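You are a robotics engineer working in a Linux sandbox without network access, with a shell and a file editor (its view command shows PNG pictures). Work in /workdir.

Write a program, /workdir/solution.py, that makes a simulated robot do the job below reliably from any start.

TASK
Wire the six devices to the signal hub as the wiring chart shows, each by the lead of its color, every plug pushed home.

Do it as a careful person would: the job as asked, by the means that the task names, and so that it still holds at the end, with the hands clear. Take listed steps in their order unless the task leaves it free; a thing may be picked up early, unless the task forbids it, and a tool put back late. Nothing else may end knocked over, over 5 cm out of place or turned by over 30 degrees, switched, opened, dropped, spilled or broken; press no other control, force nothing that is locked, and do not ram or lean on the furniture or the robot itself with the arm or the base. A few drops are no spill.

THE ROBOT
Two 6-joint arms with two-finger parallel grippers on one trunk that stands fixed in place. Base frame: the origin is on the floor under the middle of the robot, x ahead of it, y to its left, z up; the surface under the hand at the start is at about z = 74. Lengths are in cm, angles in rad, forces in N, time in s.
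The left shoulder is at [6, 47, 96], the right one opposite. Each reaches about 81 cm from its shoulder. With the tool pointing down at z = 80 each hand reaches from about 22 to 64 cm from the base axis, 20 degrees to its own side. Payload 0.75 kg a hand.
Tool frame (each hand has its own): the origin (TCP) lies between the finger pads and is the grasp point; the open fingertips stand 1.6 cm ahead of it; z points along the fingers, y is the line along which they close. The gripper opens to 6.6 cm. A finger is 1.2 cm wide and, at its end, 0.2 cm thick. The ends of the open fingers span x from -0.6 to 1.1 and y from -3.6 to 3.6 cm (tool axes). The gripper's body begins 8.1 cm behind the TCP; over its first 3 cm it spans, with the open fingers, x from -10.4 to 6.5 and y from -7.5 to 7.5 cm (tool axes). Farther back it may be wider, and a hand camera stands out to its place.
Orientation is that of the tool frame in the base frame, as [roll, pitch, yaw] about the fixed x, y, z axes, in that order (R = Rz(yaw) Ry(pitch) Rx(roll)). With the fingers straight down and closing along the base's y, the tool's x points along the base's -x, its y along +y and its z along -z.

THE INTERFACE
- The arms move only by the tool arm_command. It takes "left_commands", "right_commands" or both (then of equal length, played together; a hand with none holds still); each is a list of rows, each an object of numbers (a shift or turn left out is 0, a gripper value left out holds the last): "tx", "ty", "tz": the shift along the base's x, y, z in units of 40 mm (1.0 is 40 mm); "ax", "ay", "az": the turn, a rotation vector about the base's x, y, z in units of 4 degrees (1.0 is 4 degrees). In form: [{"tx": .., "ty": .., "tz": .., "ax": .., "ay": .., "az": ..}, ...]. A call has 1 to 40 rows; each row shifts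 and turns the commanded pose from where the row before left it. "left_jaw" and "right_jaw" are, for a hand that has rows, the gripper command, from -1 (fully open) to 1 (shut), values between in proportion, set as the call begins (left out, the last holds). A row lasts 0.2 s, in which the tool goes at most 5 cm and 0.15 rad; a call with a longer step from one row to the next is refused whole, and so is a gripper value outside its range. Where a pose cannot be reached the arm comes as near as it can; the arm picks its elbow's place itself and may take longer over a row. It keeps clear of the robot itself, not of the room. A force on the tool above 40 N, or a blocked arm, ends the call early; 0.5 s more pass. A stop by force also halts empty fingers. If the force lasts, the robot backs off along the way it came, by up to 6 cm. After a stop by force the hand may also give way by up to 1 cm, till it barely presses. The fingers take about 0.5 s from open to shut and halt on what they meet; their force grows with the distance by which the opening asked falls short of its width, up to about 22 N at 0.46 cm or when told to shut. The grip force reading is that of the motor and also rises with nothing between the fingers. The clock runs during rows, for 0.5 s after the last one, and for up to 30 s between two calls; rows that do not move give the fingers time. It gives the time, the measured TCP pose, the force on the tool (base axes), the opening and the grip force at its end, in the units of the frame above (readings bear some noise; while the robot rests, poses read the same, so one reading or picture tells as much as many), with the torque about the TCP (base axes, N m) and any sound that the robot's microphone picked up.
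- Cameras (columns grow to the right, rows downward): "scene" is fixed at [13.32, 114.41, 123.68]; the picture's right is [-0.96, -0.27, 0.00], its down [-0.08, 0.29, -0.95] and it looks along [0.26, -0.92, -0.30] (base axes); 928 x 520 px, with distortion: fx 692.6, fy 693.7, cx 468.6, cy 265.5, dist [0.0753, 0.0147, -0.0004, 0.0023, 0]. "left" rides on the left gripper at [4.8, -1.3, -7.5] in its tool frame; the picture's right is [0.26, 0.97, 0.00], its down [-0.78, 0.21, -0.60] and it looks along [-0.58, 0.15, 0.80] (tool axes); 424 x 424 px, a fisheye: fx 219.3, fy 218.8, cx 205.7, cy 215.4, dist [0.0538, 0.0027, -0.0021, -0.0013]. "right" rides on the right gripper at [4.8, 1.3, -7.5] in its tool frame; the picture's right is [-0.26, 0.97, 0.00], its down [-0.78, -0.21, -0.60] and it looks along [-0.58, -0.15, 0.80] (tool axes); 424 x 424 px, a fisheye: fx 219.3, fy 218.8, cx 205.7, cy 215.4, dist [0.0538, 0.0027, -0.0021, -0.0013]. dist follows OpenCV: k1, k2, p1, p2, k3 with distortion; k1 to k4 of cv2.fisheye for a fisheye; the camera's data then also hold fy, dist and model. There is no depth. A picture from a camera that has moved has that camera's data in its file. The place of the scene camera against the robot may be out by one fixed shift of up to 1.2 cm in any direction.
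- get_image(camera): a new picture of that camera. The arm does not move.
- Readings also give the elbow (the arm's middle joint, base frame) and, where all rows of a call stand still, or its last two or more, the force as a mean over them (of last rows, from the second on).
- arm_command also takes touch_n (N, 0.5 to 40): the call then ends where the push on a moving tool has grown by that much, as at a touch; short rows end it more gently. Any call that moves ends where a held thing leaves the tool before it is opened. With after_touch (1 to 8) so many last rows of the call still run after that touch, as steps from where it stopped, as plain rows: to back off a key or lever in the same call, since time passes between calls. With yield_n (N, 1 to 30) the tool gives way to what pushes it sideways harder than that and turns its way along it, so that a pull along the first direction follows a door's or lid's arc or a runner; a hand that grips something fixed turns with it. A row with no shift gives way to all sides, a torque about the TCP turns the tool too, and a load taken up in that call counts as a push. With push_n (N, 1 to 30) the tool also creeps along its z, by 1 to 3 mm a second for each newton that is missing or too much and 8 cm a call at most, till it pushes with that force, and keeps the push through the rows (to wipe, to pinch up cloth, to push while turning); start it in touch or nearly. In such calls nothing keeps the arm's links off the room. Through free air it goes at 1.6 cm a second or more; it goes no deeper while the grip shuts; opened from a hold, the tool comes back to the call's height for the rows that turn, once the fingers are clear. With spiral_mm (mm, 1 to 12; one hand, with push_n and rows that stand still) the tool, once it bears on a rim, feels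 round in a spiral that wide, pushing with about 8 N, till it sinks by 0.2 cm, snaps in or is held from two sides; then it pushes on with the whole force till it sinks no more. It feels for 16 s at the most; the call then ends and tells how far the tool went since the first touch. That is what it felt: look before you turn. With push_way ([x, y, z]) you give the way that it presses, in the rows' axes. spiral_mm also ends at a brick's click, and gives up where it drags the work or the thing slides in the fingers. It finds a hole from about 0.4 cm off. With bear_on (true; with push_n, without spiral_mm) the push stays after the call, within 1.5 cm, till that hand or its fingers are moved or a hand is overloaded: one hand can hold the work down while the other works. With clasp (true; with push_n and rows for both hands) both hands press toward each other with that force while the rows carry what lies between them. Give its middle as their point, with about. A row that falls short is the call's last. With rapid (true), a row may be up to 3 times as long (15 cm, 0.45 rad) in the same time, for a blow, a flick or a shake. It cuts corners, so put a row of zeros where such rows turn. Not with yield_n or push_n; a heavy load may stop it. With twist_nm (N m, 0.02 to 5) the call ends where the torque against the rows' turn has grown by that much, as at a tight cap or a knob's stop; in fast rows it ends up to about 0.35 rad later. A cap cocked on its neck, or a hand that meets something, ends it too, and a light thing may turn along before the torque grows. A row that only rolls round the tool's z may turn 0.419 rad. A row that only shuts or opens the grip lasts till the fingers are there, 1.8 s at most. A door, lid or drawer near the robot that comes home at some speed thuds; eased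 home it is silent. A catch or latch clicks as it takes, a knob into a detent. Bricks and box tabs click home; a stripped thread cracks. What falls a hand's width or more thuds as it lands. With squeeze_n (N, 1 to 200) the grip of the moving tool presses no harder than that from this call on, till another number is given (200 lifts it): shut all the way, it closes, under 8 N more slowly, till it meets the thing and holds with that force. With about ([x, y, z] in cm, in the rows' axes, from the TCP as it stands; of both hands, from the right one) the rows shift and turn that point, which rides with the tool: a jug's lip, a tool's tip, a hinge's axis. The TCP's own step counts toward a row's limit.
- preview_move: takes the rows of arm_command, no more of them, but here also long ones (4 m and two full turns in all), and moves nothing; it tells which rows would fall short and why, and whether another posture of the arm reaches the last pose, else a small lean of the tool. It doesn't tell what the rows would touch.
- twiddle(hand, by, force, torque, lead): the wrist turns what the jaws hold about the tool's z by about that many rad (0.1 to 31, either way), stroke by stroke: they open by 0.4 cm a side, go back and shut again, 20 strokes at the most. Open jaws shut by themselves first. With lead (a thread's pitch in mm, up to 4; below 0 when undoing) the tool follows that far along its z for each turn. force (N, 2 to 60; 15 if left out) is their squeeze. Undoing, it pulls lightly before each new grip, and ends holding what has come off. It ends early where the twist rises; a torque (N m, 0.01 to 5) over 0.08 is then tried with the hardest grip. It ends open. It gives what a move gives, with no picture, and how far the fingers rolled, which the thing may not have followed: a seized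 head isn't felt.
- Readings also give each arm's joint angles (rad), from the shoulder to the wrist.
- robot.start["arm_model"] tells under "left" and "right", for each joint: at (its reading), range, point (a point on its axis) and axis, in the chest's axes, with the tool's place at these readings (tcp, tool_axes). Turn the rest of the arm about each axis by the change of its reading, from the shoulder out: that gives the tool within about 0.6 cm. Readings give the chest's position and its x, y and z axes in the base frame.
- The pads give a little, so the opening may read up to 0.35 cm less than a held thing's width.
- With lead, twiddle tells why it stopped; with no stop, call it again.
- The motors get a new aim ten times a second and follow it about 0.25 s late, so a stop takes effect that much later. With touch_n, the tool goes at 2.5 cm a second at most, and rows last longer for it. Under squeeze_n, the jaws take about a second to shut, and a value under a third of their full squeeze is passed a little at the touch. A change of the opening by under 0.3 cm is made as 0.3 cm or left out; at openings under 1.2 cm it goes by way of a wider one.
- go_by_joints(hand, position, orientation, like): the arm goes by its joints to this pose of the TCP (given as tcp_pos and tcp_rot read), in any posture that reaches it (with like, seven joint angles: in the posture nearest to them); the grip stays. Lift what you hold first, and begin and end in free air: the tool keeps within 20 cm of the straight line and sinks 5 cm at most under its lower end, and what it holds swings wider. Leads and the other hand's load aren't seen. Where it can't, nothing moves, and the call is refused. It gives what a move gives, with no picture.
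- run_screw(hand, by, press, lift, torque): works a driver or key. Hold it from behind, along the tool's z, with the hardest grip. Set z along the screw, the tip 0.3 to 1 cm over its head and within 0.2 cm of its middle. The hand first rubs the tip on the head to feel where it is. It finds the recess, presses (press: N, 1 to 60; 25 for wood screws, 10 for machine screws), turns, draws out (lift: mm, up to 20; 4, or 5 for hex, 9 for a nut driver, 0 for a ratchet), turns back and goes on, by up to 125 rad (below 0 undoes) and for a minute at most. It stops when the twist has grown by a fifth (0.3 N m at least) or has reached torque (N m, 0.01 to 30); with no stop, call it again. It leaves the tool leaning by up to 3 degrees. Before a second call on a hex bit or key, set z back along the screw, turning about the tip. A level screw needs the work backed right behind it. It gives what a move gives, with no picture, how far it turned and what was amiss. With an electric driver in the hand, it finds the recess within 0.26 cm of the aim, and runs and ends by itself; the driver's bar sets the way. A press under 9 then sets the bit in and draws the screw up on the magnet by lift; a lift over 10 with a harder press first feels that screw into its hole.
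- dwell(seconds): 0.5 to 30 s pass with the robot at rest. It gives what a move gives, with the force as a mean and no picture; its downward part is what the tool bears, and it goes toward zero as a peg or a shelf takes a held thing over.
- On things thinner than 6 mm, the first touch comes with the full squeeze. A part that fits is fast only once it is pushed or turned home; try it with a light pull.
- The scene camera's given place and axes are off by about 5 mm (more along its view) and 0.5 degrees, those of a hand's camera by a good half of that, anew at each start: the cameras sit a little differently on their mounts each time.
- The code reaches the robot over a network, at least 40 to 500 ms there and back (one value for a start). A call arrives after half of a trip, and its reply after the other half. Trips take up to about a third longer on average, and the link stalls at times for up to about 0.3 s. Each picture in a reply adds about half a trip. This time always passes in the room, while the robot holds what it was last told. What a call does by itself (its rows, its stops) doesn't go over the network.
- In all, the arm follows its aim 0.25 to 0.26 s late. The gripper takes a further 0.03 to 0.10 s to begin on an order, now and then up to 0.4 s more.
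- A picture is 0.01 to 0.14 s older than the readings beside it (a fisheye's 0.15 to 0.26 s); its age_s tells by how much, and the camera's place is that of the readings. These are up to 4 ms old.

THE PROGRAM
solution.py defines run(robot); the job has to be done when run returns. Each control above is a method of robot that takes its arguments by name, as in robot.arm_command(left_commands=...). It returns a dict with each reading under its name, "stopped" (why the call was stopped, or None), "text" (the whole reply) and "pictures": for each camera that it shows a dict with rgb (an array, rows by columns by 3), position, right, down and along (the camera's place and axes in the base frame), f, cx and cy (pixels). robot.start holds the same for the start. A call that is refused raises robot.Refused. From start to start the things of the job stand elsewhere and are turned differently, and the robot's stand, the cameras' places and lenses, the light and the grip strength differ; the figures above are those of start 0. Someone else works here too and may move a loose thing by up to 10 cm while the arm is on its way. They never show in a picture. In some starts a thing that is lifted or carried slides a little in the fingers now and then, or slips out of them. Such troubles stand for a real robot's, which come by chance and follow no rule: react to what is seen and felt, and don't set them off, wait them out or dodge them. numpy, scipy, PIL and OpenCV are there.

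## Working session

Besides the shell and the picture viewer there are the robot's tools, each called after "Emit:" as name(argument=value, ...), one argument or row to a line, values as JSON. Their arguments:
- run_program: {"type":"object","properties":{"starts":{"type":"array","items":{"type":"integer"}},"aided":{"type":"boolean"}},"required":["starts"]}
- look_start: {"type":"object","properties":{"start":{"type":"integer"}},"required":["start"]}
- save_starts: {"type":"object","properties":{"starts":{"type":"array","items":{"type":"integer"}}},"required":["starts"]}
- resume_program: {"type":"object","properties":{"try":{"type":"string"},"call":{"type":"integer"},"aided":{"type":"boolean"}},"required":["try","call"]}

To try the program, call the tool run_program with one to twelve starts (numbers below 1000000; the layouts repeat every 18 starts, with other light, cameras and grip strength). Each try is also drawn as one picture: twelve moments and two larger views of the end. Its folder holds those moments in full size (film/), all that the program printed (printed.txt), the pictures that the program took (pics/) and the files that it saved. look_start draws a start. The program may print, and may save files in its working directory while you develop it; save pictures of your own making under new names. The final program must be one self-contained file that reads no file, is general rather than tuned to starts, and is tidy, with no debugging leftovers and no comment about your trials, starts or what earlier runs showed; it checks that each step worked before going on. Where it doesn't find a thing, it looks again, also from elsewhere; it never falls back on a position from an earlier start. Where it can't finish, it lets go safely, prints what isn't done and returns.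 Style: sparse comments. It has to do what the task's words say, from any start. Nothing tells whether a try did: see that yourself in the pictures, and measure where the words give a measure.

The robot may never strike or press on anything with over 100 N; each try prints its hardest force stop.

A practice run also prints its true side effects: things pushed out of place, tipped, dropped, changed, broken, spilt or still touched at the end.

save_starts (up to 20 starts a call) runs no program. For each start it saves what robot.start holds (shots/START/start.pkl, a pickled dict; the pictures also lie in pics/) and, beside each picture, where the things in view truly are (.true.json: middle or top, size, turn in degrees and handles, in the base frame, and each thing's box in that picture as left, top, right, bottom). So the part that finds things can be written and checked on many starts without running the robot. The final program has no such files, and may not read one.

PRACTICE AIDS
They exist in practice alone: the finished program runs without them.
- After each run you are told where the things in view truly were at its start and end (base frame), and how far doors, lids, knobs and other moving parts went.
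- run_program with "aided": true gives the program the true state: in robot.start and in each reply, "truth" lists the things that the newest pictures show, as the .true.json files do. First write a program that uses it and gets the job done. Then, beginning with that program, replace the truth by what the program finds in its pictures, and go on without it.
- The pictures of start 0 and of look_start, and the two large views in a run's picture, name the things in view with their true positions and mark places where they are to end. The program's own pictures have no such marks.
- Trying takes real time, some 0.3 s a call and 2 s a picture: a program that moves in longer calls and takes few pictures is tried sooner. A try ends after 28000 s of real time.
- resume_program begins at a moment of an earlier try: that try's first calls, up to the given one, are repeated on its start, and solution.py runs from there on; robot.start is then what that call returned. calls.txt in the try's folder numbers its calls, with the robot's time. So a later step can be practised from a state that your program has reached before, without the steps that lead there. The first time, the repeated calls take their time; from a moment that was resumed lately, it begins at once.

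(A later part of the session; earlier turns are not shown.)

```bash
cd /workdir && ls && wc -l core.py plugs.py chart.py skills.py job.py stub.py dbg.py && cat stub.py && cat core.py
```

```text
__pycache__
chart.py
core.py
dbg.py
e1.py
e2.py
e3.py
e4.py
e5.py
job.py
k1.py
k2.py
k3.py
mont.py
old
pics
plugs.py
rep.sh
runs
shots
skills.py
solution.py
start0
stub.py
sv.py
t1.py
t10.py
t11.py
t12.py
t2.py
t3.py
t4.py
t5.py
t6.py
t7.py
t8.py
t9.py
tmp
top.py
vw.py
  522 core.py
  221 plugs.py
  109 chart.py
  317 skills.py
  311 job.py
    7 stub.py
   35 dbg.py
 1522 total
import sys,traceback; sys.path.insert(0,'/workdir')
import job,dbg
def run(robot):
    log,S=dbg.start(robot,job)
    try: job.Job(robot).work()
    except Exception: log(traceback.format_exc())
    dbg.finish(); robot.get_image(camera='scene')
import itertools

import cv2
import numpy as np
from scipy.spatial.transform import Rotation as Rot

# Panel frame: x into the sockets' face, y along the row to the left, z up from the socket row.
SOCKET_Y = np.array([32.5, 24.5, 16.5, 8.5, 5.1, 1.7, -1.7, -5.1, -8.5, -16.5, -24.5, -32.5])
IS_PORT = np.array([0] * 3 + [1] * 6 + [0] * 3)
SOCKETS = np.stack([np.where(IS_PORT, -0.08, -0.16), SOCKET_Y, np.zeros(12)], 1)
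RAIL_HOLES = np.array([[-0.025, 1.27 * (i + 0.5), -3.92] for i in range(-28, 28)])
TABLE = -4.475
PANEL_GUESS = np.array([52.0, 0.0, 74.0 - TABLE])
DEG = np.pi / 180
# Tool frame, y measured outward from the pad: three edges of a finger, and its whole outline from the camera.
FINGER_EDGES = np.array([[[0.55, -0.04, 1.54], [-0.12, -0.06, 1.49]], [[-0.12, -0.06, 1.49], [-2.09, 0.48, -4.0]],
                         [[0.79, 0.25, 1.5], [1.49, 1.66, -1.9]]])
FINGER_HULL = np.array([[0.7, -0.05, 1.6], [-0.15, -0.06, 1.55], [-2.2, 0.45, -4.0], [-2.5, 0.8, -8.0], [1.6, 0.6, -4.0],
                        [0.8, 0.27, 1.55], [1.55, 1.7, -1.9], [1.6, 2.9, -3.0], [1.0, 4.2, -4.0], [1.0, 4.2, -8.0]])
STIFFNESS = np.array([200.0, 170.0, 240.0, 60.0, 60.0, 30.0])
DEAD_BAND = np.array([4.8, 0.28, 8.7, 2.2, 2.0, 5.3]) * 1e-3
WRIST_TO_TCP = 20.0


class Failed(Exception):
    pass


def rotvec(v):
    return cv2.Rodrigues(np.asarray(v, float))[0]


def log_rot(m):
    return Rot.from_matrix(m).as_rotvec()


def level_frame(yaw, pitch=0.0, roll=0.0):
    return rotvec([0, 0, yaw]) @ rotvec([0, pitch, 0]) @ rotvec([roll, 0, 0])


def hand_frame(yaw, tilt, roll=0.0):
    """Tool axes with the fingers down and leaning forward by tilt along the heading yaw."""
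    return level_frame(yaw, 0, roll) @ rotvec([0, -tilt, 0]) @ np.diag([-1.0, 1.0, -1.0])


def camera_axes(picture):
    return Rot.from_matrix(np.array([picture['right'], picture['down'], picture['along']]).T).as_matrix()


def wrap(a):
    return (a + np.pi) % (2 * np.pi) - np.pi


def solve(residuals, prior, start=None, rounds=8, scale=2.0):
    """Robust least squares with a zero-mean prior of the given spreads; gives the fit and its covariance."""
    prior = np.asarray(prior, float)
    x = np.zeros(len(prior)) if start is None else np.array(start, float)
    for _ in range(rounds):
        r = residuals(x)
        jac = np.stack([(residuals(x + 1e-5 * e) - r) / 1e-5 for e in np.eye(len(x))], 1)
        w = 1 / (1 + (r / scale) ** 2)
        info = jac.T @ (jac * w[:, None]) + np.diag(prior ** -2.0)
        step = np.linalg.solve(info, jac.T @ (w * r) + x / prior ** 2)
        x = x - step
        if np.abs(step / prior).max() < 1e-3:
            break
    return x, np.linalg.inv(info)


class View:
    """A fisheye picture with the pose of the tool that carries the camera."""

    def __init__(self, picture, mount, tcp, axes, opening):
        self.rgb = np.asarray(picture['rgb'], np.float32)
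        self.gray = self.rgb.mean(2)
        self.focal = np.array([picture['f'], picture['fy']])
        self.centre = np.array([picture['cx'], picture['cy']])
        self.dist = np.asarray(picture['dist'], float)
        self.mount, self.opening = mount, opening
        self.place(tcp, axes)
        self.mask_fingers()

    def place(self, tcp, axes):
        self.tcp, self.axes = tcp, axes
        self.eye, self.look = tcp + axes @ self.mount[0], axes @ self.mount[1]

    def bend(self, t):
        k = self.dist
        return 1 + t * t * (k[0] + t * t * (k[1] + t * t * (k[2] + t * t * k[3])))

    def project(self, points, nudge=None):
        eye, look = self.eye, self.look
        if nudge is not None:
            turn = rotvec(nudge[3:])
            eye, look = self.tcp + nudge[:3] + turn @ (eye - self.tcp), turn @ look
        c = (np.asarray(points, float) - eye) @ look
        r = np.hypot(c[..., 0], c[..., 1]) + 1e-9
        t = np.minimum(np.arctan2(r, c[..., 2]), 1.6)
        return c[..., :2] * (t * self.bend(t) / r)[..., None] * self.focal + self.centre

    def rays(self, pixels):
        m = (np.asarray(pixels, float) - self.centre) / self.focal
        r = np.hypot(m[..., 0], m[..., 1]) + 1e-9
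        t = r
        for _ in range(8):
            t = r / self.bend(t)
        return np.concatenate([m * (np.sin(t) / r)[..., None], np.cos(t)[..., None]], -1) @ self.look.T

    def inside(self, pixels, margin=3):
        size = np.array(self.gray.shape[::-1]) - 1
        return (((pixels > margin) & (pixels < size - margin)).all(-1)
                & (np.linalg.norm(pixels - self.centre, axis=-1) < 1.13 * self.focal[0] - margin))

    def sample(self, pixels, image=None, mode=cv2.INTER_CUBIC):
        uv = pixels.astype(np.float32)
        return cv2.remap(self.gray if image is None else image, uv[..., 0], uv[..., 1], mode)

    def finger_points(self, points, side):
        return self.tcp + (points * [1, side, 1] + [0, side * self.opening / 2, 0]) @ self.axes.T

    def mask_fingers(self):
        mask = np.zeros(self.gray.shape, np.uint8)
        for side in (-1, 1):
            outline = self.project(self.finger_points(FINGER_HULL, side))
            cv2.fillConvexPoly(mask, cv2.convexHull(outline.round().astype(np.int32)), 1)
        self.fingers = cv2.dilate(mask, np.ones((3, 3)))

    def clear(self, pixels, margin=3):
        u, v = np.moveaxis(np.clip(pixels.round().astype(int), 0, np.array(self.gray.shape[::-1]) - 1), -1, 0)
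        return self.inside(pixels, margin) & (self.fingers[v, u] == 0)

    def nudge(self, v):
        self.place(self.tcp + v[:3], rotvec(v[3:]) @ self.axes)


def find_edges(view, image, points, normals, reach):
    """For each outline point the nearby step down (in colour, any step) across it: pixel, direction, height."""
    pixels = view.project(points)
    way = view.project(points + 0.02 * normals) - pixels
    way /= np.linalg.norm(way, axis=1, keepdims=True)
    along = np.stack([-way[:, 1], way[:, 0]], 1)
    steps = np.arange(-reach - 1.5, reach + 1.6, 0.5)
    lines = pixels[:, None] + steps[None, :, None] * way[:, None]
    profile = np.mean([view.sample(lines + s * along[:, None], image) for s in (-1, 0, 1)], 0)
    drop = profile[:, :-4] - profile[:, 4:]
    if drop.ndim == 3:
        drop = np.linalg.norm(drop, axis=2)
    steps = steps[2:-2]
    peak = (drop[:, 1:-1] >= drop[:, :-2]) & (drop[:, 1:-1] >= drop[:, 2:])
    best = np.argmax(peak * drop[:, 1:-1] * np.exp(-0.5 * (steps[1:-1] / reach) ** 2), 1) + 1
    rows = np.arange(len(points))
    a, b, c = drop[rows, best - 1], drop[rows, best], drop[rows, best + 1]
    offset = steps[best] + 0.5 * np.clip((a - c) / (2 * (a - 2 * b + c) - 1e-6), -1, 1)
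    return pixels + offset[:, None] * way, way, b * peak[rows, best - 1] * view.inside(pixels)


def fit_mount(view):
    """The camera's true place on the gripper, from where it sees the fingers' edges."""
    spans = [(a, b, np.linspace(0.1, 0.9, n)[:, None]) for (a, b), n in zip(FINGER_EDGES, (5, 14, 14))]
    points, ahead, inner = (np.vstack([view.finger_points(p, side) for side in (-1, 1)]) for p in (
        np.vstack([a + t * (b - a) for a, b, t in spans]), np.vstack([b + 0 * t for a, b, t in spans]),
        np.tile([0, 0.9, -1], (33, 1))))
    image, start, fits = -60 * np.log(view.gray + 15), (view.tcp, view.axes), []
    for guess in (0, -0.6, 0.6):
        x = np.r_[guess * view.look[:, 2], 0, 0, 0]
        for reach in (12, 8, 5, 3, 2, 1.5):
            view.nudge(x)
            normals = np.cross(ahead - points, points - view.eye)
            normals *= np.sign(((points - inner) * normals).sum(1))[:, None] / np.linalg.norm(normals, axis=1)[:, None]
            edges, way, height = find_edges(view, image, points, normals, reach)
            view.place(*start)
            weight = np.clip(height / 15, 0, 1)
            x, _ = solve(lambda v: ((view.project(points, v) - edges) * way).sum(1) * weight / (0.2 * reach),
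                         [0.3] * 3 + [0.004] * 3, x, rounds=4, scale=1)
        fits.append((np.mean((np.abs(((view.project(points, x) - edges) * way).sum(1)) < 0.5) & (weight > 0.3)), x))
    share, x = max(fits, key=lambda f: f[0])
    view.nudge(x)
    mount = start[1].T @ (view.eye - start[0]), start[1].T @ view.look
    view.place(*start)
    return mount, share


def face_grid(centre, half_y, half_z, per_cm):
    ny, nz = int(round(half_y * per_cm)), int(round(half_z * per_cm))
    z, y = np.meshgrid(-np.arange(-nz, nz + 1) / per_cm, -np.arange(-ny, ny + 1) / per_cm, indexing='ij')
    return np.stack([np.zeros_like(y), y, z], -1) + centre


def disc_template(radii, shades, per_cm):
    n = int(np.ceil(radii[-1] * per_cm))
    r = np.hypot(*np.mgrid[-n:n + 1, -n:n + 1]) / per_cm
    t = np.full_like(r, shades[-1])
    for radius, shade in list(zip(radii, shades))[-2::-1]:
        w = np.clip((radius - r) * per_cm / 1.5 + 0.5, 0, 1)
        t = t * (1 - w) + shade * w
    return t.astype(np.float32)


PER_CM = 16
DOT = disc_template([0.3, 0.9], [0, 1], PER_CM)
RING = disc_template([0.3, 0.78, 1.1], [0, 1, 0.2], PER_CM)
EYE = disc_template([0.3, 0.55], [0, 1], PER_CM)
HOLE = disc_template([0.2, 0.42], [0, 1], PER_CM)


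def find_marks(view, template, centre, half_y, half_z, least, contrast):
    """Places on the panel's face near centre that look like the template: rows of y, z, likeness."""
    half = template.shape[0] // 2 / PER_CM
    pixels = view.project(face_grid(centre, half_y + half, half_z + half, PER_CM))
    image = view.sample(pixels)
    like = cv2.matchTemplate(image, template, cv2.TM_CCOEFF_NORMED)
    flat = template - template.mean()
    depth = cv2.matchTemplate(image, flat / (flat ** 2).sum(), cv2.TM_CCORR)
    unseen = cv2.matchTemplate((~view.clear(pixels)).astype(np.float32), np.ones_like(template), cv2.TM_CCORR)
    peak = (like == cv2.dilate(like, np.ones((7, 7)))) & (like > least) & (depth > contrast) & (unseen < 0.5)
    found = []
    for i, j in np.argwhere(peak[1:-1, 1:-1]) + 1:
        di, dj = [(a - c) / (2 * (a - 2 * like[i, j] + c) - 1e-9)
                  for a, c in ((like[i - 1, j], like[i + 1, j]), (like[i, j - 1], like[i, j + 1]))]
        found.append([centre[1] - (j + dj - like.shape[1] // 2) / PER_CM,
                      centre[2] - (i + di - like.shape[0] // 2) / PER_CM, like[i, j]])
    return np.array(found).reshape(-1, 3)


def match_row(marks):
    """The largest set of marks (y, z, likeness, is a port) that fits the socket row: {socket: mark}."""
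    best, best_score = {}, 0
    for a, b in itertools.combinations(range(len(marks)), 2):
        dy, dz = marks[a, :2] - marks[b, :2]
        if abs(dy) < 2.2 or abs(dz / dy) > 0.4:
            continue
        for i, j in itertools.chain(zip(range(11), range(1, 12)), zip(range(1, 12), range(11))):
            if (IS_PORT[i] != marks[a, 3] or IS_PORT[j] != marks[b, 3] or abs(marks[a, 0] - SOCKET_Y[i]) > 18
                    or not 0.6 < dy / (SOCKET_Y[i] - SOCKET_Y[j]) < 1.6):
                continue
            row = {i: a, j: b}
            for n in sorted(set(range(12)) - {i, j}, key=lambda n: abs(SOCKET_Y[n] - SOCKET_Y[i])):
                near = sorted(row, key=lambda m: abs(SOCKET_Y[m] - SOCKET_Y[n]))[:3]
                y = np.polyval(np.polyfit(SOCKET_Y[near], marks[[row[m] for m in near], 0], 1), SOCKET_Y[n])
                z = np.polyval(np.polyfit(*marks[list(row.values()), :2].T, 1), y)
                gap = abs(SOCKET_Y[near[0]] - SOCKET_Y[n])
                miss = np.hypot((marks[:, 0] - y) / (0.3 + 0.2 * gap), (marks[:, 1] - z) / (0.2 + 0.03 * gap))
                miss[marks[:, 3] != IS_PORT[n]] = 9
                if miss.min() < 1 and miss.argmin() not in row.values():
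                    row[n] = miss.argmin()
            if len(row) > best_score:
                best, best_score = row, len(row)
    return best


def first_fix(view):
    """Finds the socket row anywhere ahead; gives the nudge that brings the view's pose onto the panel frame."""
    marks = np.vstack([np.c_[m, np.full(len(m), kind)] for kind, m in enumerate(
        find_marks(view, t, np.zeros(3), 50, 11, 0.68, 25) for t in (DOT, RING))])
    row = match_row(marks)
    if len(row) < 7 or len(set(IS_PORT[list(row)])) < 2:
        return None
    points = SOCKETS[list(row)]
    pixels = view.project(np.c_[np.zeros(len(row)), marks[list(row.values()), :2]])
    x, _ = solve(lambda v: (view.project(points, v) - pixels).ravel() / 0.3, [8, 8, 0.6, 0.15, 0.15, 0.15], rounds=25)
    return x if np.median(np.linalg.norm(view.project(points, x) - pixels, axis=1)) < 0.6 else None


def panel_fix(view, prior, empty):
    """The nudge that fits the view to the empty sockets and the rail's holes, the surest marks first."""
    marks = [(i, SOCKETS[i], RING if IS_PORT[i] else DOT, 0.75, 25, 0.2) for i in empty]
    marks += [(-1, p, HOLE, 0.68, 12, 0.4) for p in RAIL_HOLES]
    marks = [m for m in marks if np.linalg.norm(m[1] - view.eye) < (33 if m[0] < 0 else 45)
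             and abs(m[1][1] - view.eye[1]) < -2.2 * view.eye[0] and view.clear(view.project(m[1]), 0)]
    start, root = (view.tcp, view.axes), np.linalg.cholesky(prior)
    x, cov, seen = np.zeros(6), prior, []

    def window(point):
        sight = point - view.eye
        on_face = ((np.eye(3) - np.outer(sight / sight[0], [1, 0, 0]))[1:]
                   @ np.c_[np.eye(3), np.cross(np.eye(3), point - view.tcp).T])
        return 2.5 * np.sqrt(np.diag(on_face @ cov @ on_face.T)) + 0.15

    while marks:
        doubt = np.array([window(m[1])[0] / (0.8 if m[3] <= 0.7 else 3.0) for m in marks])
        if doubt.min() > 1:
            break
        now = doubt <= max(0.6, np.sort(doubt)[:3].max() * (doubt.min() > 0.6))
        for n in np.flatnonzero(now):
            index, point, template, least, contrast, noise = marks[n]
            size = window(point)
            wide = index >= 0 and size.max() >= 0.7
            found = find_marks(view, template if wide or index < 0 else EYE, point, *size, least, contrast)
            if len(found):
                cost = (((found[:, :2] - point[1:]) / size) ** 2).sum(1) - 5 * found[:, 2]
                seen.append((index, point, view.project(np.r_[point[0], found[cost.argmin(), :2]]), noise))
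            elif wide and least > 0.7:
                marks[n], now[n] = (index, point, template, 0.7, contrast, noise), False
        marks = list(itertools.compress(marks, ~now))
        if seen:
            points, pixels, noise = (np.array([s[k] for s in seen]) for k in (1, 2, 3))
            view.place(*start)
            x, cov = solve(lambda v: ((view.project(points, root @ v) - pixels) / noise[:, None]).ravel(), np.ones(6), x)
            cov = root @ cov @ root.T
            view.nudge(root @ x)
    good = [s[0] for s in seen if np.linalg.norm(view.project(s[1]) - s[2]) < 3 * s[3]]
    view.place(*start)
    sockets = [i for i in good if i >= 0]
    return dict(sockets=sockets, holes=len(good) - len(sockets), cov=cov, nudge=root @ x, surprise=np.linalg.norm(x),
                sound=len(good) + 3 * len(sockets) >= 7 and len(good) > 0.6 * len(seen))


class Chain:
    """Kinematics of one arm in the base frame."""

    def __init__(self, model, chest):
        self.used = [i for i, (low, high) in enumerate(model['range']) if high > low]
        self.at, self.range = np.array(model['at'])[self.used], np.array(model['range'])[self.used]
        self.points = np.array(model['point'])[self.used] + chest
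        self.axes = np.array(model['axis'])[self.used]
        self.axes /= np.linalg.norm(self.axes, axis=1, keepdims=True)
        self.tcp = np.array(model['tcp']) + chest
        self.tool = Rot.from_matrix(np.array(model['tool_axes']).T).as_matrix()

    def forward(self, q):
        turn, shift, axes, points = np.eye(3), np.zeros(3), [], []
        for axis, point, angle in zip(self.axes, self.points, q - self.at):
            axes.append(turn @ axis)
            points.append(turn @ point + shift)
            step = rotvec(axis * angle)
            turn, shift = turn @ step, shift + turn @ (point - step @ point)
        tcp, axes = turn @ self.tcp + shift, np.array(axes)
        return tcp, turn @ self.tool, np.vstack([np.cross(axes, tcp - np.array(points)).T, axes.T])

    def inverse(self, tcp, tool, q):
        weight = np.array([1, 1, 1, 20, 20, 20])
        for _ in range(40):
            p, r, jac = self.forward(q)
            miss = np.r_[tcp - p, log_rot(tool @ r.T)] * weight
            if np.linalg.norm(miss) < 3e-3:
                break
            jac = jac * weight[:, None]
            step = np.linalg.solve(jac.T @ jac + 0.05 * np.eye(6), jac.T @ miss)
            q = q + step * min(1, 0.5 / np.abs(step).max())
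            q[2] = max(q[2], 0.45)
        return q, np.linalg.norm(miss)


def eased(length, speed):
    """Shares of a way that slow down at its end, so that the soft joints do not swing past."""
    pieces = [0.25]
    while sum(pieces) < length:
        pieces.append(min(2 * pieces[-1], speed))
    return np.cumsum(pieces[::-1]) / sum(pieces)


class Arm:
    """One arm, posed in the panel frame.

    A Kalman filter holds what the readings lack: the joints' offsets, the panel's shift and turn, and a local rest.
    """
    LOCAL = np.array([0.1] * 3 + [0.3 * DEG] * 3)

    def __init__(self, robot, side):
        start = robot.start
        self.robot, self.side, self.sign = robot, side, 1 if side == 'left' else -1
        self.chain = Chain(start['arm_model'][side], np.array(start['chest position']))
        self.state = np.zeros(18)
        self.cov = np.diag(np.r_[np.array([1, 0.5, 0.7, 3.5, 2.5, 2.5]) * DEG, 8, 8, 0.35, 0.003, 0.003, 0.05,
                                 self.LOCAL] ** 2)
        self.lead, self.heard = np.zeros(6), ''
        self.read(start)
        picture = start['pictures'][side]
        self.given_mount = (self.read_axes.T @ (picture['position'] - self.read_tcp),
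                            self.read_axes.T @ camera_axes(picture))
        self.mount, self.mount_share = fit_mount(View(picture, self.given_mount, np.zeros(3), np.eye(3), self.opening))

    def read(self, reply):
        self.q = np.array(reply[self.side + '_joint angles'])[self.chain.used]
        self.opening = reply[self.side + '_opening']
        self.force = np.array(reply[self.side + '_force'])
        self.heard += reply.get('heard') or ''
        self.note(np.array(reply[self.side + '_tcp_pos']), Rot.from_euler('xyz', reply[self.side + '_tcp_rot']).as_matrix())

    def note(self, read_tcp, read_axes):
        self.read_tcp, self.read_axes = read_tcp, read_axes
        p, r, _ = self.chain.forward(self.q)
        self.mismatch = read_tcp - p - PANEL_GUESS, read_axes @ r.T

    def pose(self, q=None):
        p, r, _ = self.chain.forward((self.q if q is None else q) + self.state[:6])
        turn = rotvec(self.state[9:12])
        return (turn @ (p + self.mismatch[0] + self.state[6:9]) + self.state[12:15],
                rotvec(self.state[15:]) @ turn @ self.mismatch[1] @ r)

    def joints_for(self, tcp, axes):
        """Joint angles for a pose, always with the wrist bent to the same side; None where it is out of reach."""
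        turn = rotvec(self.state[9:12])
        p = turn.T @ (tcp - self.state[12:15]) - self.state[6:9] - self.mismatch[0]
        r = self.mismatch[1].T @ turn.T @ rotvec(-self.state[15:]) @ axes
        q, miss = self.chain.inverse(p, r, self.q + self.state[:6])
        if q[4] < self.state[4]:
            q[3:] = q[3:] * [1, -1, 1] + [np.pi, 0, np.pi]
        q = np.r_[q[:3], wrap(q[3:])] - self.state[:6]
        return q if miss < 0.3 else None

    def ease(self, poses):
        """How far these neighbouring poses keep from the joints' limits and from a straight wrist."""
        joints = [self.joints_for(*pose) for pose in poses]
        if any(q is None for q in joints):
            return -1
        joints = np.array(joints)
        room = np.minimum(joints - self.chain.range[:, 0], self.chain.range[:, 1] - joints)
        return min(room[:, 3::2].min(), 4 * room.min(), joints[:, 4].min(), 1.5 - np.ptp(joints[:, 3::2], axis=0).max())

    def look(self):
        picture = self.robot.get_image(camera=self.side)['pictures'][self.side]
        axes = camera_axes(picture) @ self.given_mount[1].T
        self.note(picture['position'] - axes @ self.given_mount[0], axes)
        return View(picture, self.mount, *self.pose(), self.opening)

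    def sensitivity(self):
        panel = np.eye(6)
        panel[:3, 3:] = np.cross(np.eye(3), self.pose()[0]).T
        return np.c_[self.chain.forward(self.q + self.state[:6])[2], panel, np.eye(6)]

    def learn(self, view, nudge, cov):
        """Takes in a fix of the view's pose, and moves the view there."""
        h = self.sensitivity()
        prior = h @ self.cov @ h.T
        gain = self.cov @ h.T @ np.linalg.inv(prior)
        view.nudge(nudge)
        for _ in range(4):
            tcp, axes = self.pose()
            self.state += gain @ np.r_[view.tcp - tcp, log_rot(view.axes @ axes.T)]
        rest = np.eye(18) - gain @ h
        self.cov = rest @ self.cov @ rest.T + gain @ cov @ gain.T

    def see(self, empty, view=None):
        view, h = view or self.look(), self.sensitivity()
        view.fix = panel_fix(view, h @ self.cov @ h.T, empty)
        if view.fix['sound']:
            self.learn(view, view.fix['nudge'], view.fix['cov'])
        return view

    def moved(self, reply):
        before = self.q
        self.read(reply)
        keep = np.exp(-np.linalg.norm((self.q - before) * [3, 3, 3, 1, 1, 1]) - 0.02)
        fade = np.r_[np.ones(12), np.full(6, keep)]
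        self.state *= fade
        self.cov = self.cov * np.outer(fade, fade) + np.diag(np.r_[np.zeros(12), (1 - keep ** 2) * self.LOCAL ** 2])
        if reply['stopped']:
            self.lead = np.zeros(6)
        return reply

    def command(self, rows, opening=None, **options):
        if opening is not None:
            options[self.side + '_jaw'] = float(np.clip(1 - opening / 3.3, -1, 1))
        return self.moved(self.robot.arm_command(**{self.side + '_commands': rows}, **options))

    def go_by_joints(self, q):
        tcp, axes, _ = self.chain.forward(q)
        like = np.zeros(7)
        like[self.chain.used] = q
        self.lead = np.zeros(6)
        try:
            return self.moved(self.robot.go_by_joints(
                hand=self.side, position=(tcp + self.mismatch[0] + PANEL_GUESS).tolist(), like=like.tolist(),
                orientation=Rot.from_matrix(self.mismatch[1] @ axes).as_euler('xyz').tolist()))
        except self.robot.Refused as refusal:
            raise Failed(str(refusal)) from None

    def way(self, q0, q1, shares):
        """Joint angles along a straight line of the TCP; the wrist turns evenly and stays bent while it swings."""
        p0, p1 = self.chain.forward(q0)[0], self.chain.forward(q1)[0]
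        for share in shares:
            q = q0 + share * (q1 - q0)
            q[4] += max(min(0.45, 0.4 * abs(q1[3] - q0[3])) - q[4], 0) * abs(np.sin(np.pi * share)) ** 0.5
            for _ in range(3):
                p, _, jac = self.chain.forward(q)
                jac = jac[:3, :3]
                q[:3] += np.linalg.solve(jac.T @ jac + 4 * np.eye(3), jac.T @ (p0 + share * (p1 - p0) - p))
            yield q

    def move(self, tcp, axes, **options):
        q = self.joints_for(tcp, axes)
        if q is None:
            raise Failed('out of reach')
        if self.q[4] < 0.03 and np.abs(q - self.q).max() > 1:
            self.go_by_joints(np.r_[self.q[:3], q[3], 0.4, self.q[5] + self.q[3] - q[3]])
        return self.follow(q, **options)

    def follow(self, q1, speed=3.0, force=None, **options):
        """Goes to joint angles, leading each joint by its friction and by what the wanted force bends it."""
        q0 = self.q
        (p0, r0, _), (p1, r1, jac) = self.chain.forward(q0), self.chain.forward(q1)
        length = max(np.linalg.norm(p1 - p0), speed / 0.1 * np.linalg.norm(log_rot(r1 @ r0.T)),
                     speed / 0.16 * np.abs(q1 - q0).max(), 0.3 * (force is not None))
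        far = np.linalg.norm(p1 - p0) > 4 or np.abs(q1 - q0).max() > 0.5
        shares = eased(length, speed)
        path = [q0] + list(self.way(q0, q1, shares))
        rates = q1 - (path[-min(4, len(path))] if far else q0)
        band = DEAD_BAND.copy()
        band[1] *= np.linalg.norm((p1 - WRIST_TO_TCP * r1[:, 2] - self.chain.points[1])[:2])
        lead = np.where(np.abs(rates) > 5e-4, np.sign(rates) * band, np.clip(self.lead, -band, band))
        if force is not None:
            lead = lead + jac[:3].T @ force / 100 / STIFFNESS
        aims = [self.chain.forward(q + self.lead + s * (lead - self.lead))[:2] for q, s in zip(path, np.r_[0, shares])]
        rows = []
        for (pa, ra), (pb, rb) in zip(aims, aims[1:]):
            step = np.r_[(pb - pa) / 4, log_rot(rb @ ra.T) / DEG / 4]
            count = int(max(np.linalg.norm(step[:3]) / 1.2, np.linalg.norm(step[3:]) / 2.1)) + 1
            rows += [dict(zip(('tx', 'ty', 'tz', 'ax', 'ay', 'az'), map(float, step / count)))] * count
        for first in range(0, len(rows), 40):
            reply = self.command(rows[first:first + 40], **options)
            if reply['stopped']:
                return reply
        short = q1 - self.q
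        if np.linalg.norm((jac @ short) * [1, 1, 1, 15, 15, 15]) > 2.8 or np.abs(short).max() > 0.4:
            self.lead = np.zeros(6)
        elif force is None:
            doubt = np.where(np.abs(self.q - q0) > 2e-3, 1.0 if far else 0.6, 0.0)
            self.lead = lead + short - doubt * np.clip(short, *np.array([-1, 1]) * (0.03 if far else 0.006))
        else:
            self.lead = lead + short
        return reply
```

```bash
cd /workdir && cat plugs.py chart.py
```

```text
from core import *
from scipy import ndimage

# Plug frame: origin in the middle of the body, x toward the pin.
BODY = np.array([1.575, 0.735, 0.735])
ROUNDING = 0.24
SLEEVE = [1.2, 0.5, 0.27]
TIP = BODY[0] + 1.0
EDGE_SHRINK = 0.22
COLOURS = {'red': (1, -0.5, -0.5), 'yellow': (0.5, 0.5, -1), 'green': (-0.5, 1, -0.5), 'blue': (-0.5, -0.5, 1),
           'white': (1 / 3, 1 / 3, 1 / 3), 'black': (-1 / 3, -1 / 3, -1 / 3)}


def crosses_box(eye, points, half):
    way = points - eye
    with np.errstate(divide='ignore', invalid='ignore'):
        a, b = (-half - eye) / way, (half - eye) / way
    return np.minimum(a, b).max(1) < np.maximum(a, b).min(1)


def plug_outline(eye, step=0.17):
    """Points on a plug's outline as seen from eye, with their outward normals, all in the plug frame."""
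    core = BODY - ROUNDING
    points, normals = [], []
    for a in range(3):
        b, c = (a + 1) % 3, (a + 2) % 3
        for sb, sc in itertools.product((-1, 1), repeat=2):
            if (sb * eye[b] > core[b]) == (sc * eye[c] > core[c]):
                continue
            corner = np.zeros(3)
            corner[b], corner[c] = sb * core[b], sc * core[c]
            normal = np.cross(np.eye(3)[a], corner - eye)
            normal *= np.sign(normal @ corner) / np.linalg.norm(normal)
            length = 2 * core[a] * np.linalg.norm((corner - eye)[[b, c]]) / np.linalg.norm(corner - eye)
            for t in np.linspace(-0.92, 0.92, int(length / step) + 2) * core[a]:
                points.append(corner + ROUNDING * normal + t * np.eye(3)[a])
                normals.append(normal)
    points, normals = np.array(points), np.array(normals)
    length, wide, narrow = SLEEVE
    t = np.linspace(0, 3.0, 16)
    spine = np.c_[-BODY[0] - t, 0 * t, 0 * t] - eye
    way = (points - eye) / np.linalg.norm(points - eye, axis=1, keepdims=True)
    gap = np.linalg.norm(np.cross(way[:, None], spine[None]), axis=2) - np.interp(t, [0, length], [wide, narrow])
    clear = gap.min(1) > 0.08
    points, normals = list(points[clear]), list(normals[clear])
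    slope = (wide - narrow) / length
    across = np.hypot(eye[1], eye[2])
    opening = (wide + slope * (eye[0] + BODY[0])) / across
    if abs(opening) < 0.95:
        for side in (-1, 1):
            angle = np.arctan2(eye[2], eye[1]) + side * np.arccos(opening)
            out = np.array([0, np.cos(angle), np.sin(angle)])
            for t in np.linspace(0.1, length - 0.1, 6):
                point = np.array([-BODY[0] - t, 0, 0]) + (wide - slope * t) * out
                if not crosses_box(eye, point[None], BODY)[0]:
                    points.append(point)
                    normals.append((out - [slope, 0, 0]) / np.hypot(1, slope))
    return np.array(points), np.array(normals)


def behind_pad(view, points):
    eye, points = view.mount[0], (points - view.tcp) @ view.axes
    pad = np.sign(eye[1]) * view.opening / 2
    x, _, z = (eye + (points - eye) * ((pad - eye[1]) / (points[:, 1] - eye[1] + 1e-6))[:, None]).T
    return (np.abs(x - 0.25 + 0.09 * (1.6 - z)) < 0.65 + 0.25 * (1.6 - z)) & (z < 1.75) & (z > -7)


def fit_plug(view, colour, centre, axes, roll, prior, reaches=(4, 2.5, 1.5, 1.5), held=False):
    """Fits the outline; prior gives the spreads of shift and turn along the axes, which leave out the plug's roll."""
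    image = 40 * np.log(view.rgb + 10) if held and colour in ('black', 'white') else view.rgb @ np.float32(COLOURS[colour])
    x = np.zeros(6)

    def posed(v):
        return centre + axes @ v[:3], axes @ rotvec(v[3:] * [0, 1, 1]) @ rotvec([roll + v[3], 0, 0])

    for reach in reaches:
        p, r = posed(x)
        points, normals = plug_outline(r.T @ (view.eye - p))
        edges, way, height = find_edges(view, image, p + points @ r.T, normals @ r.T, reach)
        if held:
            glossy = (normals @ r.T @ view.axes)[:, 1] * np.sign(view.mount[0][1]) > 0.7
            seen = ~behind_pad(view, p + points @ r.T) & ~(glossy & (points[:, 0] > -BODY[0]))
        else:
            seen = view.clear(view.project(p + points @ r.T))
        weight = np.clip((height - 4) / 10, 0, 1) * seen

        def misses(v):
            p, r = posed(v)
            return ((view.project(p + points @ r.T) - edges) * way).sum(1) - EDGE_SHRINK

        x, _ = solve(lambda v: weight * misses(v) / (0.2 * reach), prior, x, rounds=4, scale=1.5)
    good = (np.abs(misses(x)) < 0.7) & (weight > 0.3)
    return dict(colour=colour, centre=posed(x)[0], axes=axes @ rotvec(x[3:] * [0, 1, 1]), roll=roll + x[3],
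                good=good, points=points @ rotvec([roll + x[3], 0, 0]).T,  # debug
                hidden=1 - seen.mean(), share=good.sum() / max(seen.sum(), (0.3 if held else 0.6) * len(seen)))


CHROMA = {'red': (0.75, -0.33, -0.43), 'yellow': (0.62, 0.42, -1.04), 'green': (-0.36, 0.42, -0.06),
          'blue': (-0.44, -0.04, 0.48)}
MAP_PER_CM = 5
MAP = np.stack(np.meshgrid(np.arange(-34, 5, 1 / MAP_PER_CM), np.arange(-56, 56, 1 / MAP_PER_CM), [TABLE + 0.8],
                           indexing='ij'), -1)[:, :, 0]
BARE = (MAP[..., 0] < -0.5) | (np.abs(MAP[..., 1]) > 36.5)
LYING = TABLE + BODY[2]
FLAT, ANY_LIE = [0.4, 0.4, 0.08, 0.02, 0.03, 0.15], [0.4, 0.4, 0.4, 0.25, 0.2, 0.15]
CLEAR = 0.68
LEVEL, PROPPED = [(0, 0)], list(itertools.product((-15, 0, 20, 40, 60), (-30, 0, 30)))


def heading(axes):
    return np.arctan2(axes[1, 0], axes[0, 0])


def dip(axes):
    """How far a plug points down; small angles count as none."""
    angle = -np.arcsin(axes[2, 0])
    return angle * (abs(angle) > 8 * DEG)


def on_map(layer, points):
    cells = (np.asarray(points)[..., :2] - MAP[0, 0, :2]) * MAP_PER_CM
    return ndimage.map_coordinates(layer, np.moveaxis(cells, -1, 0), order=1, mode='nearest')


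def colour_maps(view):
    """How much each spot of the table looks like each lead's colour, judged against the bare table round it."""
    pixels = view.project(MAP)
    seen = BARE & view.clear(pixels) & (np.linalg.norm(MAP - view.eye, axis=-1) < 2.6 * (view.eye[2] - TABLE) + 4)
    image = np.log(np.maximum(view.sample(pixels, view.rgb), 0) + 8)
    image -= np.median(image[seen], 0) if seen.any() else 0
    light = image.mean(2)
    chroma = image - light[..., None]
    grey = np.clip(2 - np.linalg.norm(chroma, axis=2) / 0.14, 0, 1)
    weight = (seen * (grey > 0.9)).astype(np.float32)
    for spread in (0.6, 0.25, 0.1):
        ground = (cv2.GaussianBlur(light * weight, (0, 0), 1.8 * MAP_PER_CM)
                  / (cv2.GaussianBlur(weight, (0, 0), 1.8 * MAP_PER_CM) + 1e-4))
        weight = (seen * (grey > 0.9) / (1 + ((light - ground) / spread) ** 4)).astype(np.float32)
    maps = {'white': np.clip((light - ground) / 0.15, 0, 1) * grey, 'black': np.clip((ground - light) / 0.6, 0, 1) * grey}
    for colour, way in CHROMA.items():
        share = chroma @ np.float32(way) / np.dot(way, way)
        cosine = share * np.linalg.norm(way) / (np.linalg.norm(chroma, axis=2) + 1e-6)
        maps[colour] = np.clip(share / 0.55, 0, 1) * np.clip((cosine - 0.78) / 0.1, 0, 1)
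    return {c: (m * seen).astype(np.float32) for c, m in maps.items()}, seen


def along_sight(view, points, z=MAP[0, 0, 2]):
    return view.eye + (points - view.eye) * (z - view.eye[2]) / (points[..., 2:] - view.eye[2])


def seek_plug(view, colour, spot, lies):
    """Poses of a plug that rests near a spot, ranked by the strength of the outline and the cord behind it."""
    image = cv2.GaussianBlur(view.rgb @ np.float32(COLOURS[colour]), (0, 0), 0.8)
    shifts = np.array([[a, b, 0] for a in np.arange(-1.2, 1.3, 0.2) for b in np.arange(-0.6, 0.7, 0.15)])
    poses = []
    for (pitch, roll), yaw in itertools.product(np.array(lies) * DEG, np.arange(-180, 180, 12) * DEG):
        rolled = level_frame(yaw, pitch, roll)
        height = max(np.abs(rolled[2]) @ (BODY - ROUNDING) + ROUNDING, TIP * np.sin(pitch) + 0.15)
        middle = along_sight(view, spot, TABLE + height)
        centres = middle + shifts @ level_frame(yaw).T
        points, normals = plug_outline(rolled.T @ (view.eye - middle), 0.33)
        inner, outer = (view.sample(view.project(centres[:, None] + (points + s * normals) @ rolled.T), image, cv2.INTER_LINEAR)
                        for s in (-0.17, 0.17))
        edge = np.tanh((inner - outer) / 15).mean(1)
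        pose = dict(colour=colour, centre=centres[edge.argmax()], axes=level_frame(yaw, pitch), roll=roll)
        poses.append((edge.max() + 0.2 * cord_behind(view, pose), edge.max(), pose))
    return sorted(poses, key=lambda p: -p[0])


def cord_behind(view, plug):
    tail = np.array([[[a, b, 0] for a in (2.6, 3.1, 3.6, 4.1)] for b in (-0.3, 0, 0.3)]) @ plug['axes'].T
    behind, ahead = (on_map(view.maps[plug['colour']], along_sight(view, plug['centre'] + s * tail)).max(0).mean()
                     for s in (-1, 1))
    return behind - ahead


def rate_plug(view, pose, prior, edge=1.0):
    """Fits a plug from a rough pose; its worth tells how surely it is one, and lies so."""
    plug = fit_plug(view, pose['colour'], pose['centre'], pose['axes'], pose['roll'], prior, (3, 2, 1.5, 1.5))
    middle = np.array([[a, b, 0] for a in np.linspace(-1.1, 1.1, 5) for b in (-0.3, 0, 0.3)]) @ plug['axes'].T
    fill = on_map(view.maps[plug['colour']], along_sight(view, plug['centre'] + middle)).mean()
    plug['worth'] = (plug['share'] * min(fill / 0.7, 1) * min(edge / 0.8, 1) - 0.6 * plug['hidden']
                     - 0.1 * (1 - cord_behind(view, plug)) - 0.1 * (prior is ANY_LIE))
    plug['range'] = np.linalg.norm(plug['centre'] - view.eye)
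    return plug


def plug_fits(view, colour, spot, lies):
    poses = seek_plug(view, colour, spot, lies)
    trials = [(poses[0], FLAT), (poses[0], ANY_LIE)] if lies is LEVEL else [(pose, ANY_LIE) for pose in poses[:8]]
    return [rate_plug(view, pose, prior, edge) for (_, edge, pose), prior in trials]


def find_plugs(view, colour, lies, where):
    """Loose plugs of a colour within the masked part of the table, the clearest first."""
    disc = cv2.getStructuringElement(cv2.MORPH_ELLIPSE, (7, 7)).astype(np.float32)
    solid = cv2.filter2D(view.maps[colour], -1, disc / disc.sum())
    peaks, found = cv2.GaussianBlur(solid, (0, 0), 3) * (solid > 0.62) * where, []
    while peaks.max() > 0 and len(found) < (8 if lies is LEVEL else 3):
        spot = MAP.reshape(-1, 3)[peaks.argmax()]
        peaks[np.linalg.norm(MAP - spot, axis=-1) < 1.3] = 0
        found.append(max(plug_fits(view, colour, spot, lies), key=lambda f: f['worth']))
        if found[-1]['worth'] > 0.5:
            peaks[covered(view, found[-1]['centre'], found[-1]['axes'])] = 0
    return distinct(found)


def covered(view, centre, axes):
    """The part of the table that a plug hides."""
    ends = (along_sight(view, centre + np.outer([-2.6, 1.6], axes[:, 0])) - MAP[0, 0])[:, 1::-1] * MAP_PER_CM
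    mask = np.zeros(MAP.shape[:2], np.uint8)
    return cv2.line(mask, *map(tuple, ends.round().astype(int).tolist()), 1, round(2.4 * MAP_PER_CM)) > 0


def distinct(plugs):
    kept = []
    for plug in sorted(plugs, key=lambda p: p['range'] / 200 - p['worth']):
        gaps = [np.abs((plug['centre'] - k['centre']) @ k['axes'])[:2] for k in kept]
        if all((gap > [2.2, 1.1]).any() for gap in gaps):
            kept.append(plug)
    return kept
from plugs import *
from scipy.optimize import linear_sum_assignment, minimize

# Board frame: u to the right, v up the leaning board.
BOARD_LEAN = 30 * DEG
ROW_V = 23.0 - 3.45 * np.arange(6)
NAME_U, NAME_WIDTH = -10.8, 11.8
BAR_U, BAR_DROP = 9.5, 0.73
DIGIT_U, DIGIT_HEIGHT = 16.85, 1.9
BAR_TINTS = {'red': (-0.35, -1.45, -1.5), 'yellow': (-0.1, -0.25, -1.3), 'green': (-1.35, -0.55, -1.1),
             'blue': (-1.4, -0.9, -0.3), 'white': (0, 0, 0), 'black': (-1.6, -1.6, -1.6)}


def on_board(board, u, v):
    x, y, yaw = board
    return np.stack([0 * u, -u, v], -1) @ level_frame(yaw, BOARD_LEAN).T + [x, y, TABLE]


def board_grid(board, u, v, half_u, half_v):
    _, du, dv = np.moveaxis(face_grid(np.zeros(3), half_u, half_v, PER_CM), -1, 0)
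    return on_board(board, u - du, v + dv)


def find_board(views):
    """Place and turn of the chart, by the pattern of its boxes, bars and dark fields."""
    v, u = np.mgrid[2:30:0.25, -18.5:20.5:0.25]
    row = np.abs(v[..., None] - ROW_V).min(-1)
    bar = np.abs(v[..., None] - ROW_V + BAR_DROP).min(-1)
    shade = np.select([(row < 1.5) & (np.abs(u - DIGIT_U) < 2.9), (bar < 0.4) & (np.abs(u - 5) < 9),
                       (row < 0.65) & (np.abs(u - NAME_U) < 5.9), (np.abs(v - 28.6) < 1.1) & (np.abs(u + 5) < 12.4)],
                      [0.15, 0.5, 0.65, 0.55], 1.0)

    def unlikeness(board, step):
        model, total = cv2.GaussianBlur(shade, (0, 0), 0.5 * step)[::step, ::step], 0
        for view in views:
            pixels = view.project(on_board(board, u[::step, ::step], v[::step, ::step]))
            seen = view.clear(pixels)
            if seen.mean() > 0.3:
                total -= np.corrcoef(view.sample(pixels, mode=cv2.INTER_LINEAR)[seen], model[seen])[0, 1]
        return total / len(views)

    guesses = itertools.product(np.arange(9.0, 17.5), np.arange(-6.0, 6.5), np.arange(-15, 16, 3) * DEG)
    fits = [minimize(unlikeness, guess, (1,), 'Nelder-Mead', options=dict(
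        initial_simplex=guess + np.diag([0.5, 0.5, 0.03], -1)[:, :3], xatol=0.01, fatol=1e-3))
        for guess in sorted(guesses, key=lambda g: unlikeness(g, 3))[:4]]
    return min(fits, key=lambda f: f.fun).x


def patch(views, points):
    """The picture of a grid of points from the nearest view that shows them all, or None."""
    views = [v for v in views if v.clear(v.project(points)).all()]
    if views:
        view = min(views, key=lambda v: np.linalg.norm(points.mean((0, 1)) - v.eye))
        return view.sample(view.project(points), view.rgb)


def label_grids(socket):
    """Where a port's number, or the two lines of a device's name, are printed."""
    places = [(1.75, 0.9, 0.8)] if IS_PORT[socket] else [(2.77, 2.65, 0.6), (1.47, 2.65, 0.6)]
    return [face_grid(SOCKETS[socket] + [0, 0, z], half_y, half_z, PER_CM) for z, half_y, half_z in places]


def label_template(socket, views):
    """A socket's label as it would look on the chart."""
    lines = [patch(views, grid).mean(2) for grid in label_grids(socket)]
    if IS_PORT[socket]:
        scale = DIGIT_HEIGHT / 1.2
        return cv2.resize(lines[0], None, fx=scale, fy=scale)
    words = []
    for line in lines:
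        line = line / np.percentile(line, 75)
        ink = np.flatnonzero(line[3:-3].min(0) < 0.5 * (1 + line.min()))
        words.append(np.pad(line[:, ink[0]:ink[-1] + 1], ((0, 0), (3, 3)), constant_values=1))
    name = np.hstack(words)
    scale = NAME_WIDTH * PER_CM / (name.shape[1] - 6)
    return cv2.resize(name, None, fx=scale, fy=scale)


def likeness(field, template):
    return 0.0 if field is None else cv2.matchTemplate(field.mean(2), cv2.GaussianBlur(template, (0, 0), 1.5),
                                                       cv2.TM_CCOEFF_NORMED).max()


def bar_likeness(field):
    if field is None:
        return np.zeros(6)
    shades = np.log(np.maximum(field, 0).mean(1) + 8)
    shades -= np.percentile(shades, 90, axis=0)
    middle = shades[len(shades) // 2 - 2:len(shades) // 2 + 3].mean(0)
    return np.exp(-np.linalg.norm(middle - np.array(list(BAR_TINTS.values())), axis=1))


def read_chart(chart_views, label_views):
    """Each lead's two sockets, by matching the chart's rows to the printed labels; also how clear the reading is."""
    board = find_board(chart_views)
    devices, ports = np.flatnonzero(IS_PORT == 0), np.flatnonzero(IS_PORT)
    tables = [[bar_likeness(patch(chart_views, board_grid(board, BAR_U, v - BAR_DROP, 1.5, 1.0))) for v in ROW_V]]
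    for sockets, u, half_u in ((devices, NAME_U, 6.8), (ports, DIGIT_U, 2.0)):
        templates = [label_template(socket, label_views) for socket in sockets]
        fields = [patch(chart_views, board_grid(board, u, v, half_u, 1.6)) for v in ROW_V]
        tables.append([[likeness(field, template) for template in templates] for field in fields])
    columns, margins = [], []
    for table in np.array(tables):
        columns.append(linear_sum_assignment(-table)[1])
        table = table[:, columns[-1]]
        swaps = np.diag(table) + np.diag(table)[:, None] - table - table.T
        margins.append(min((swaps + np.eye(6)).min(), np.diag(table).min() - 0.3))
    read_chart.debug = board, tables, margins  # debug
    return {list(BAR_TINTS)[c]: (int(devices[d]), int(ports[p])) for c, d, p in zip(*columns)}, min(margins)
```

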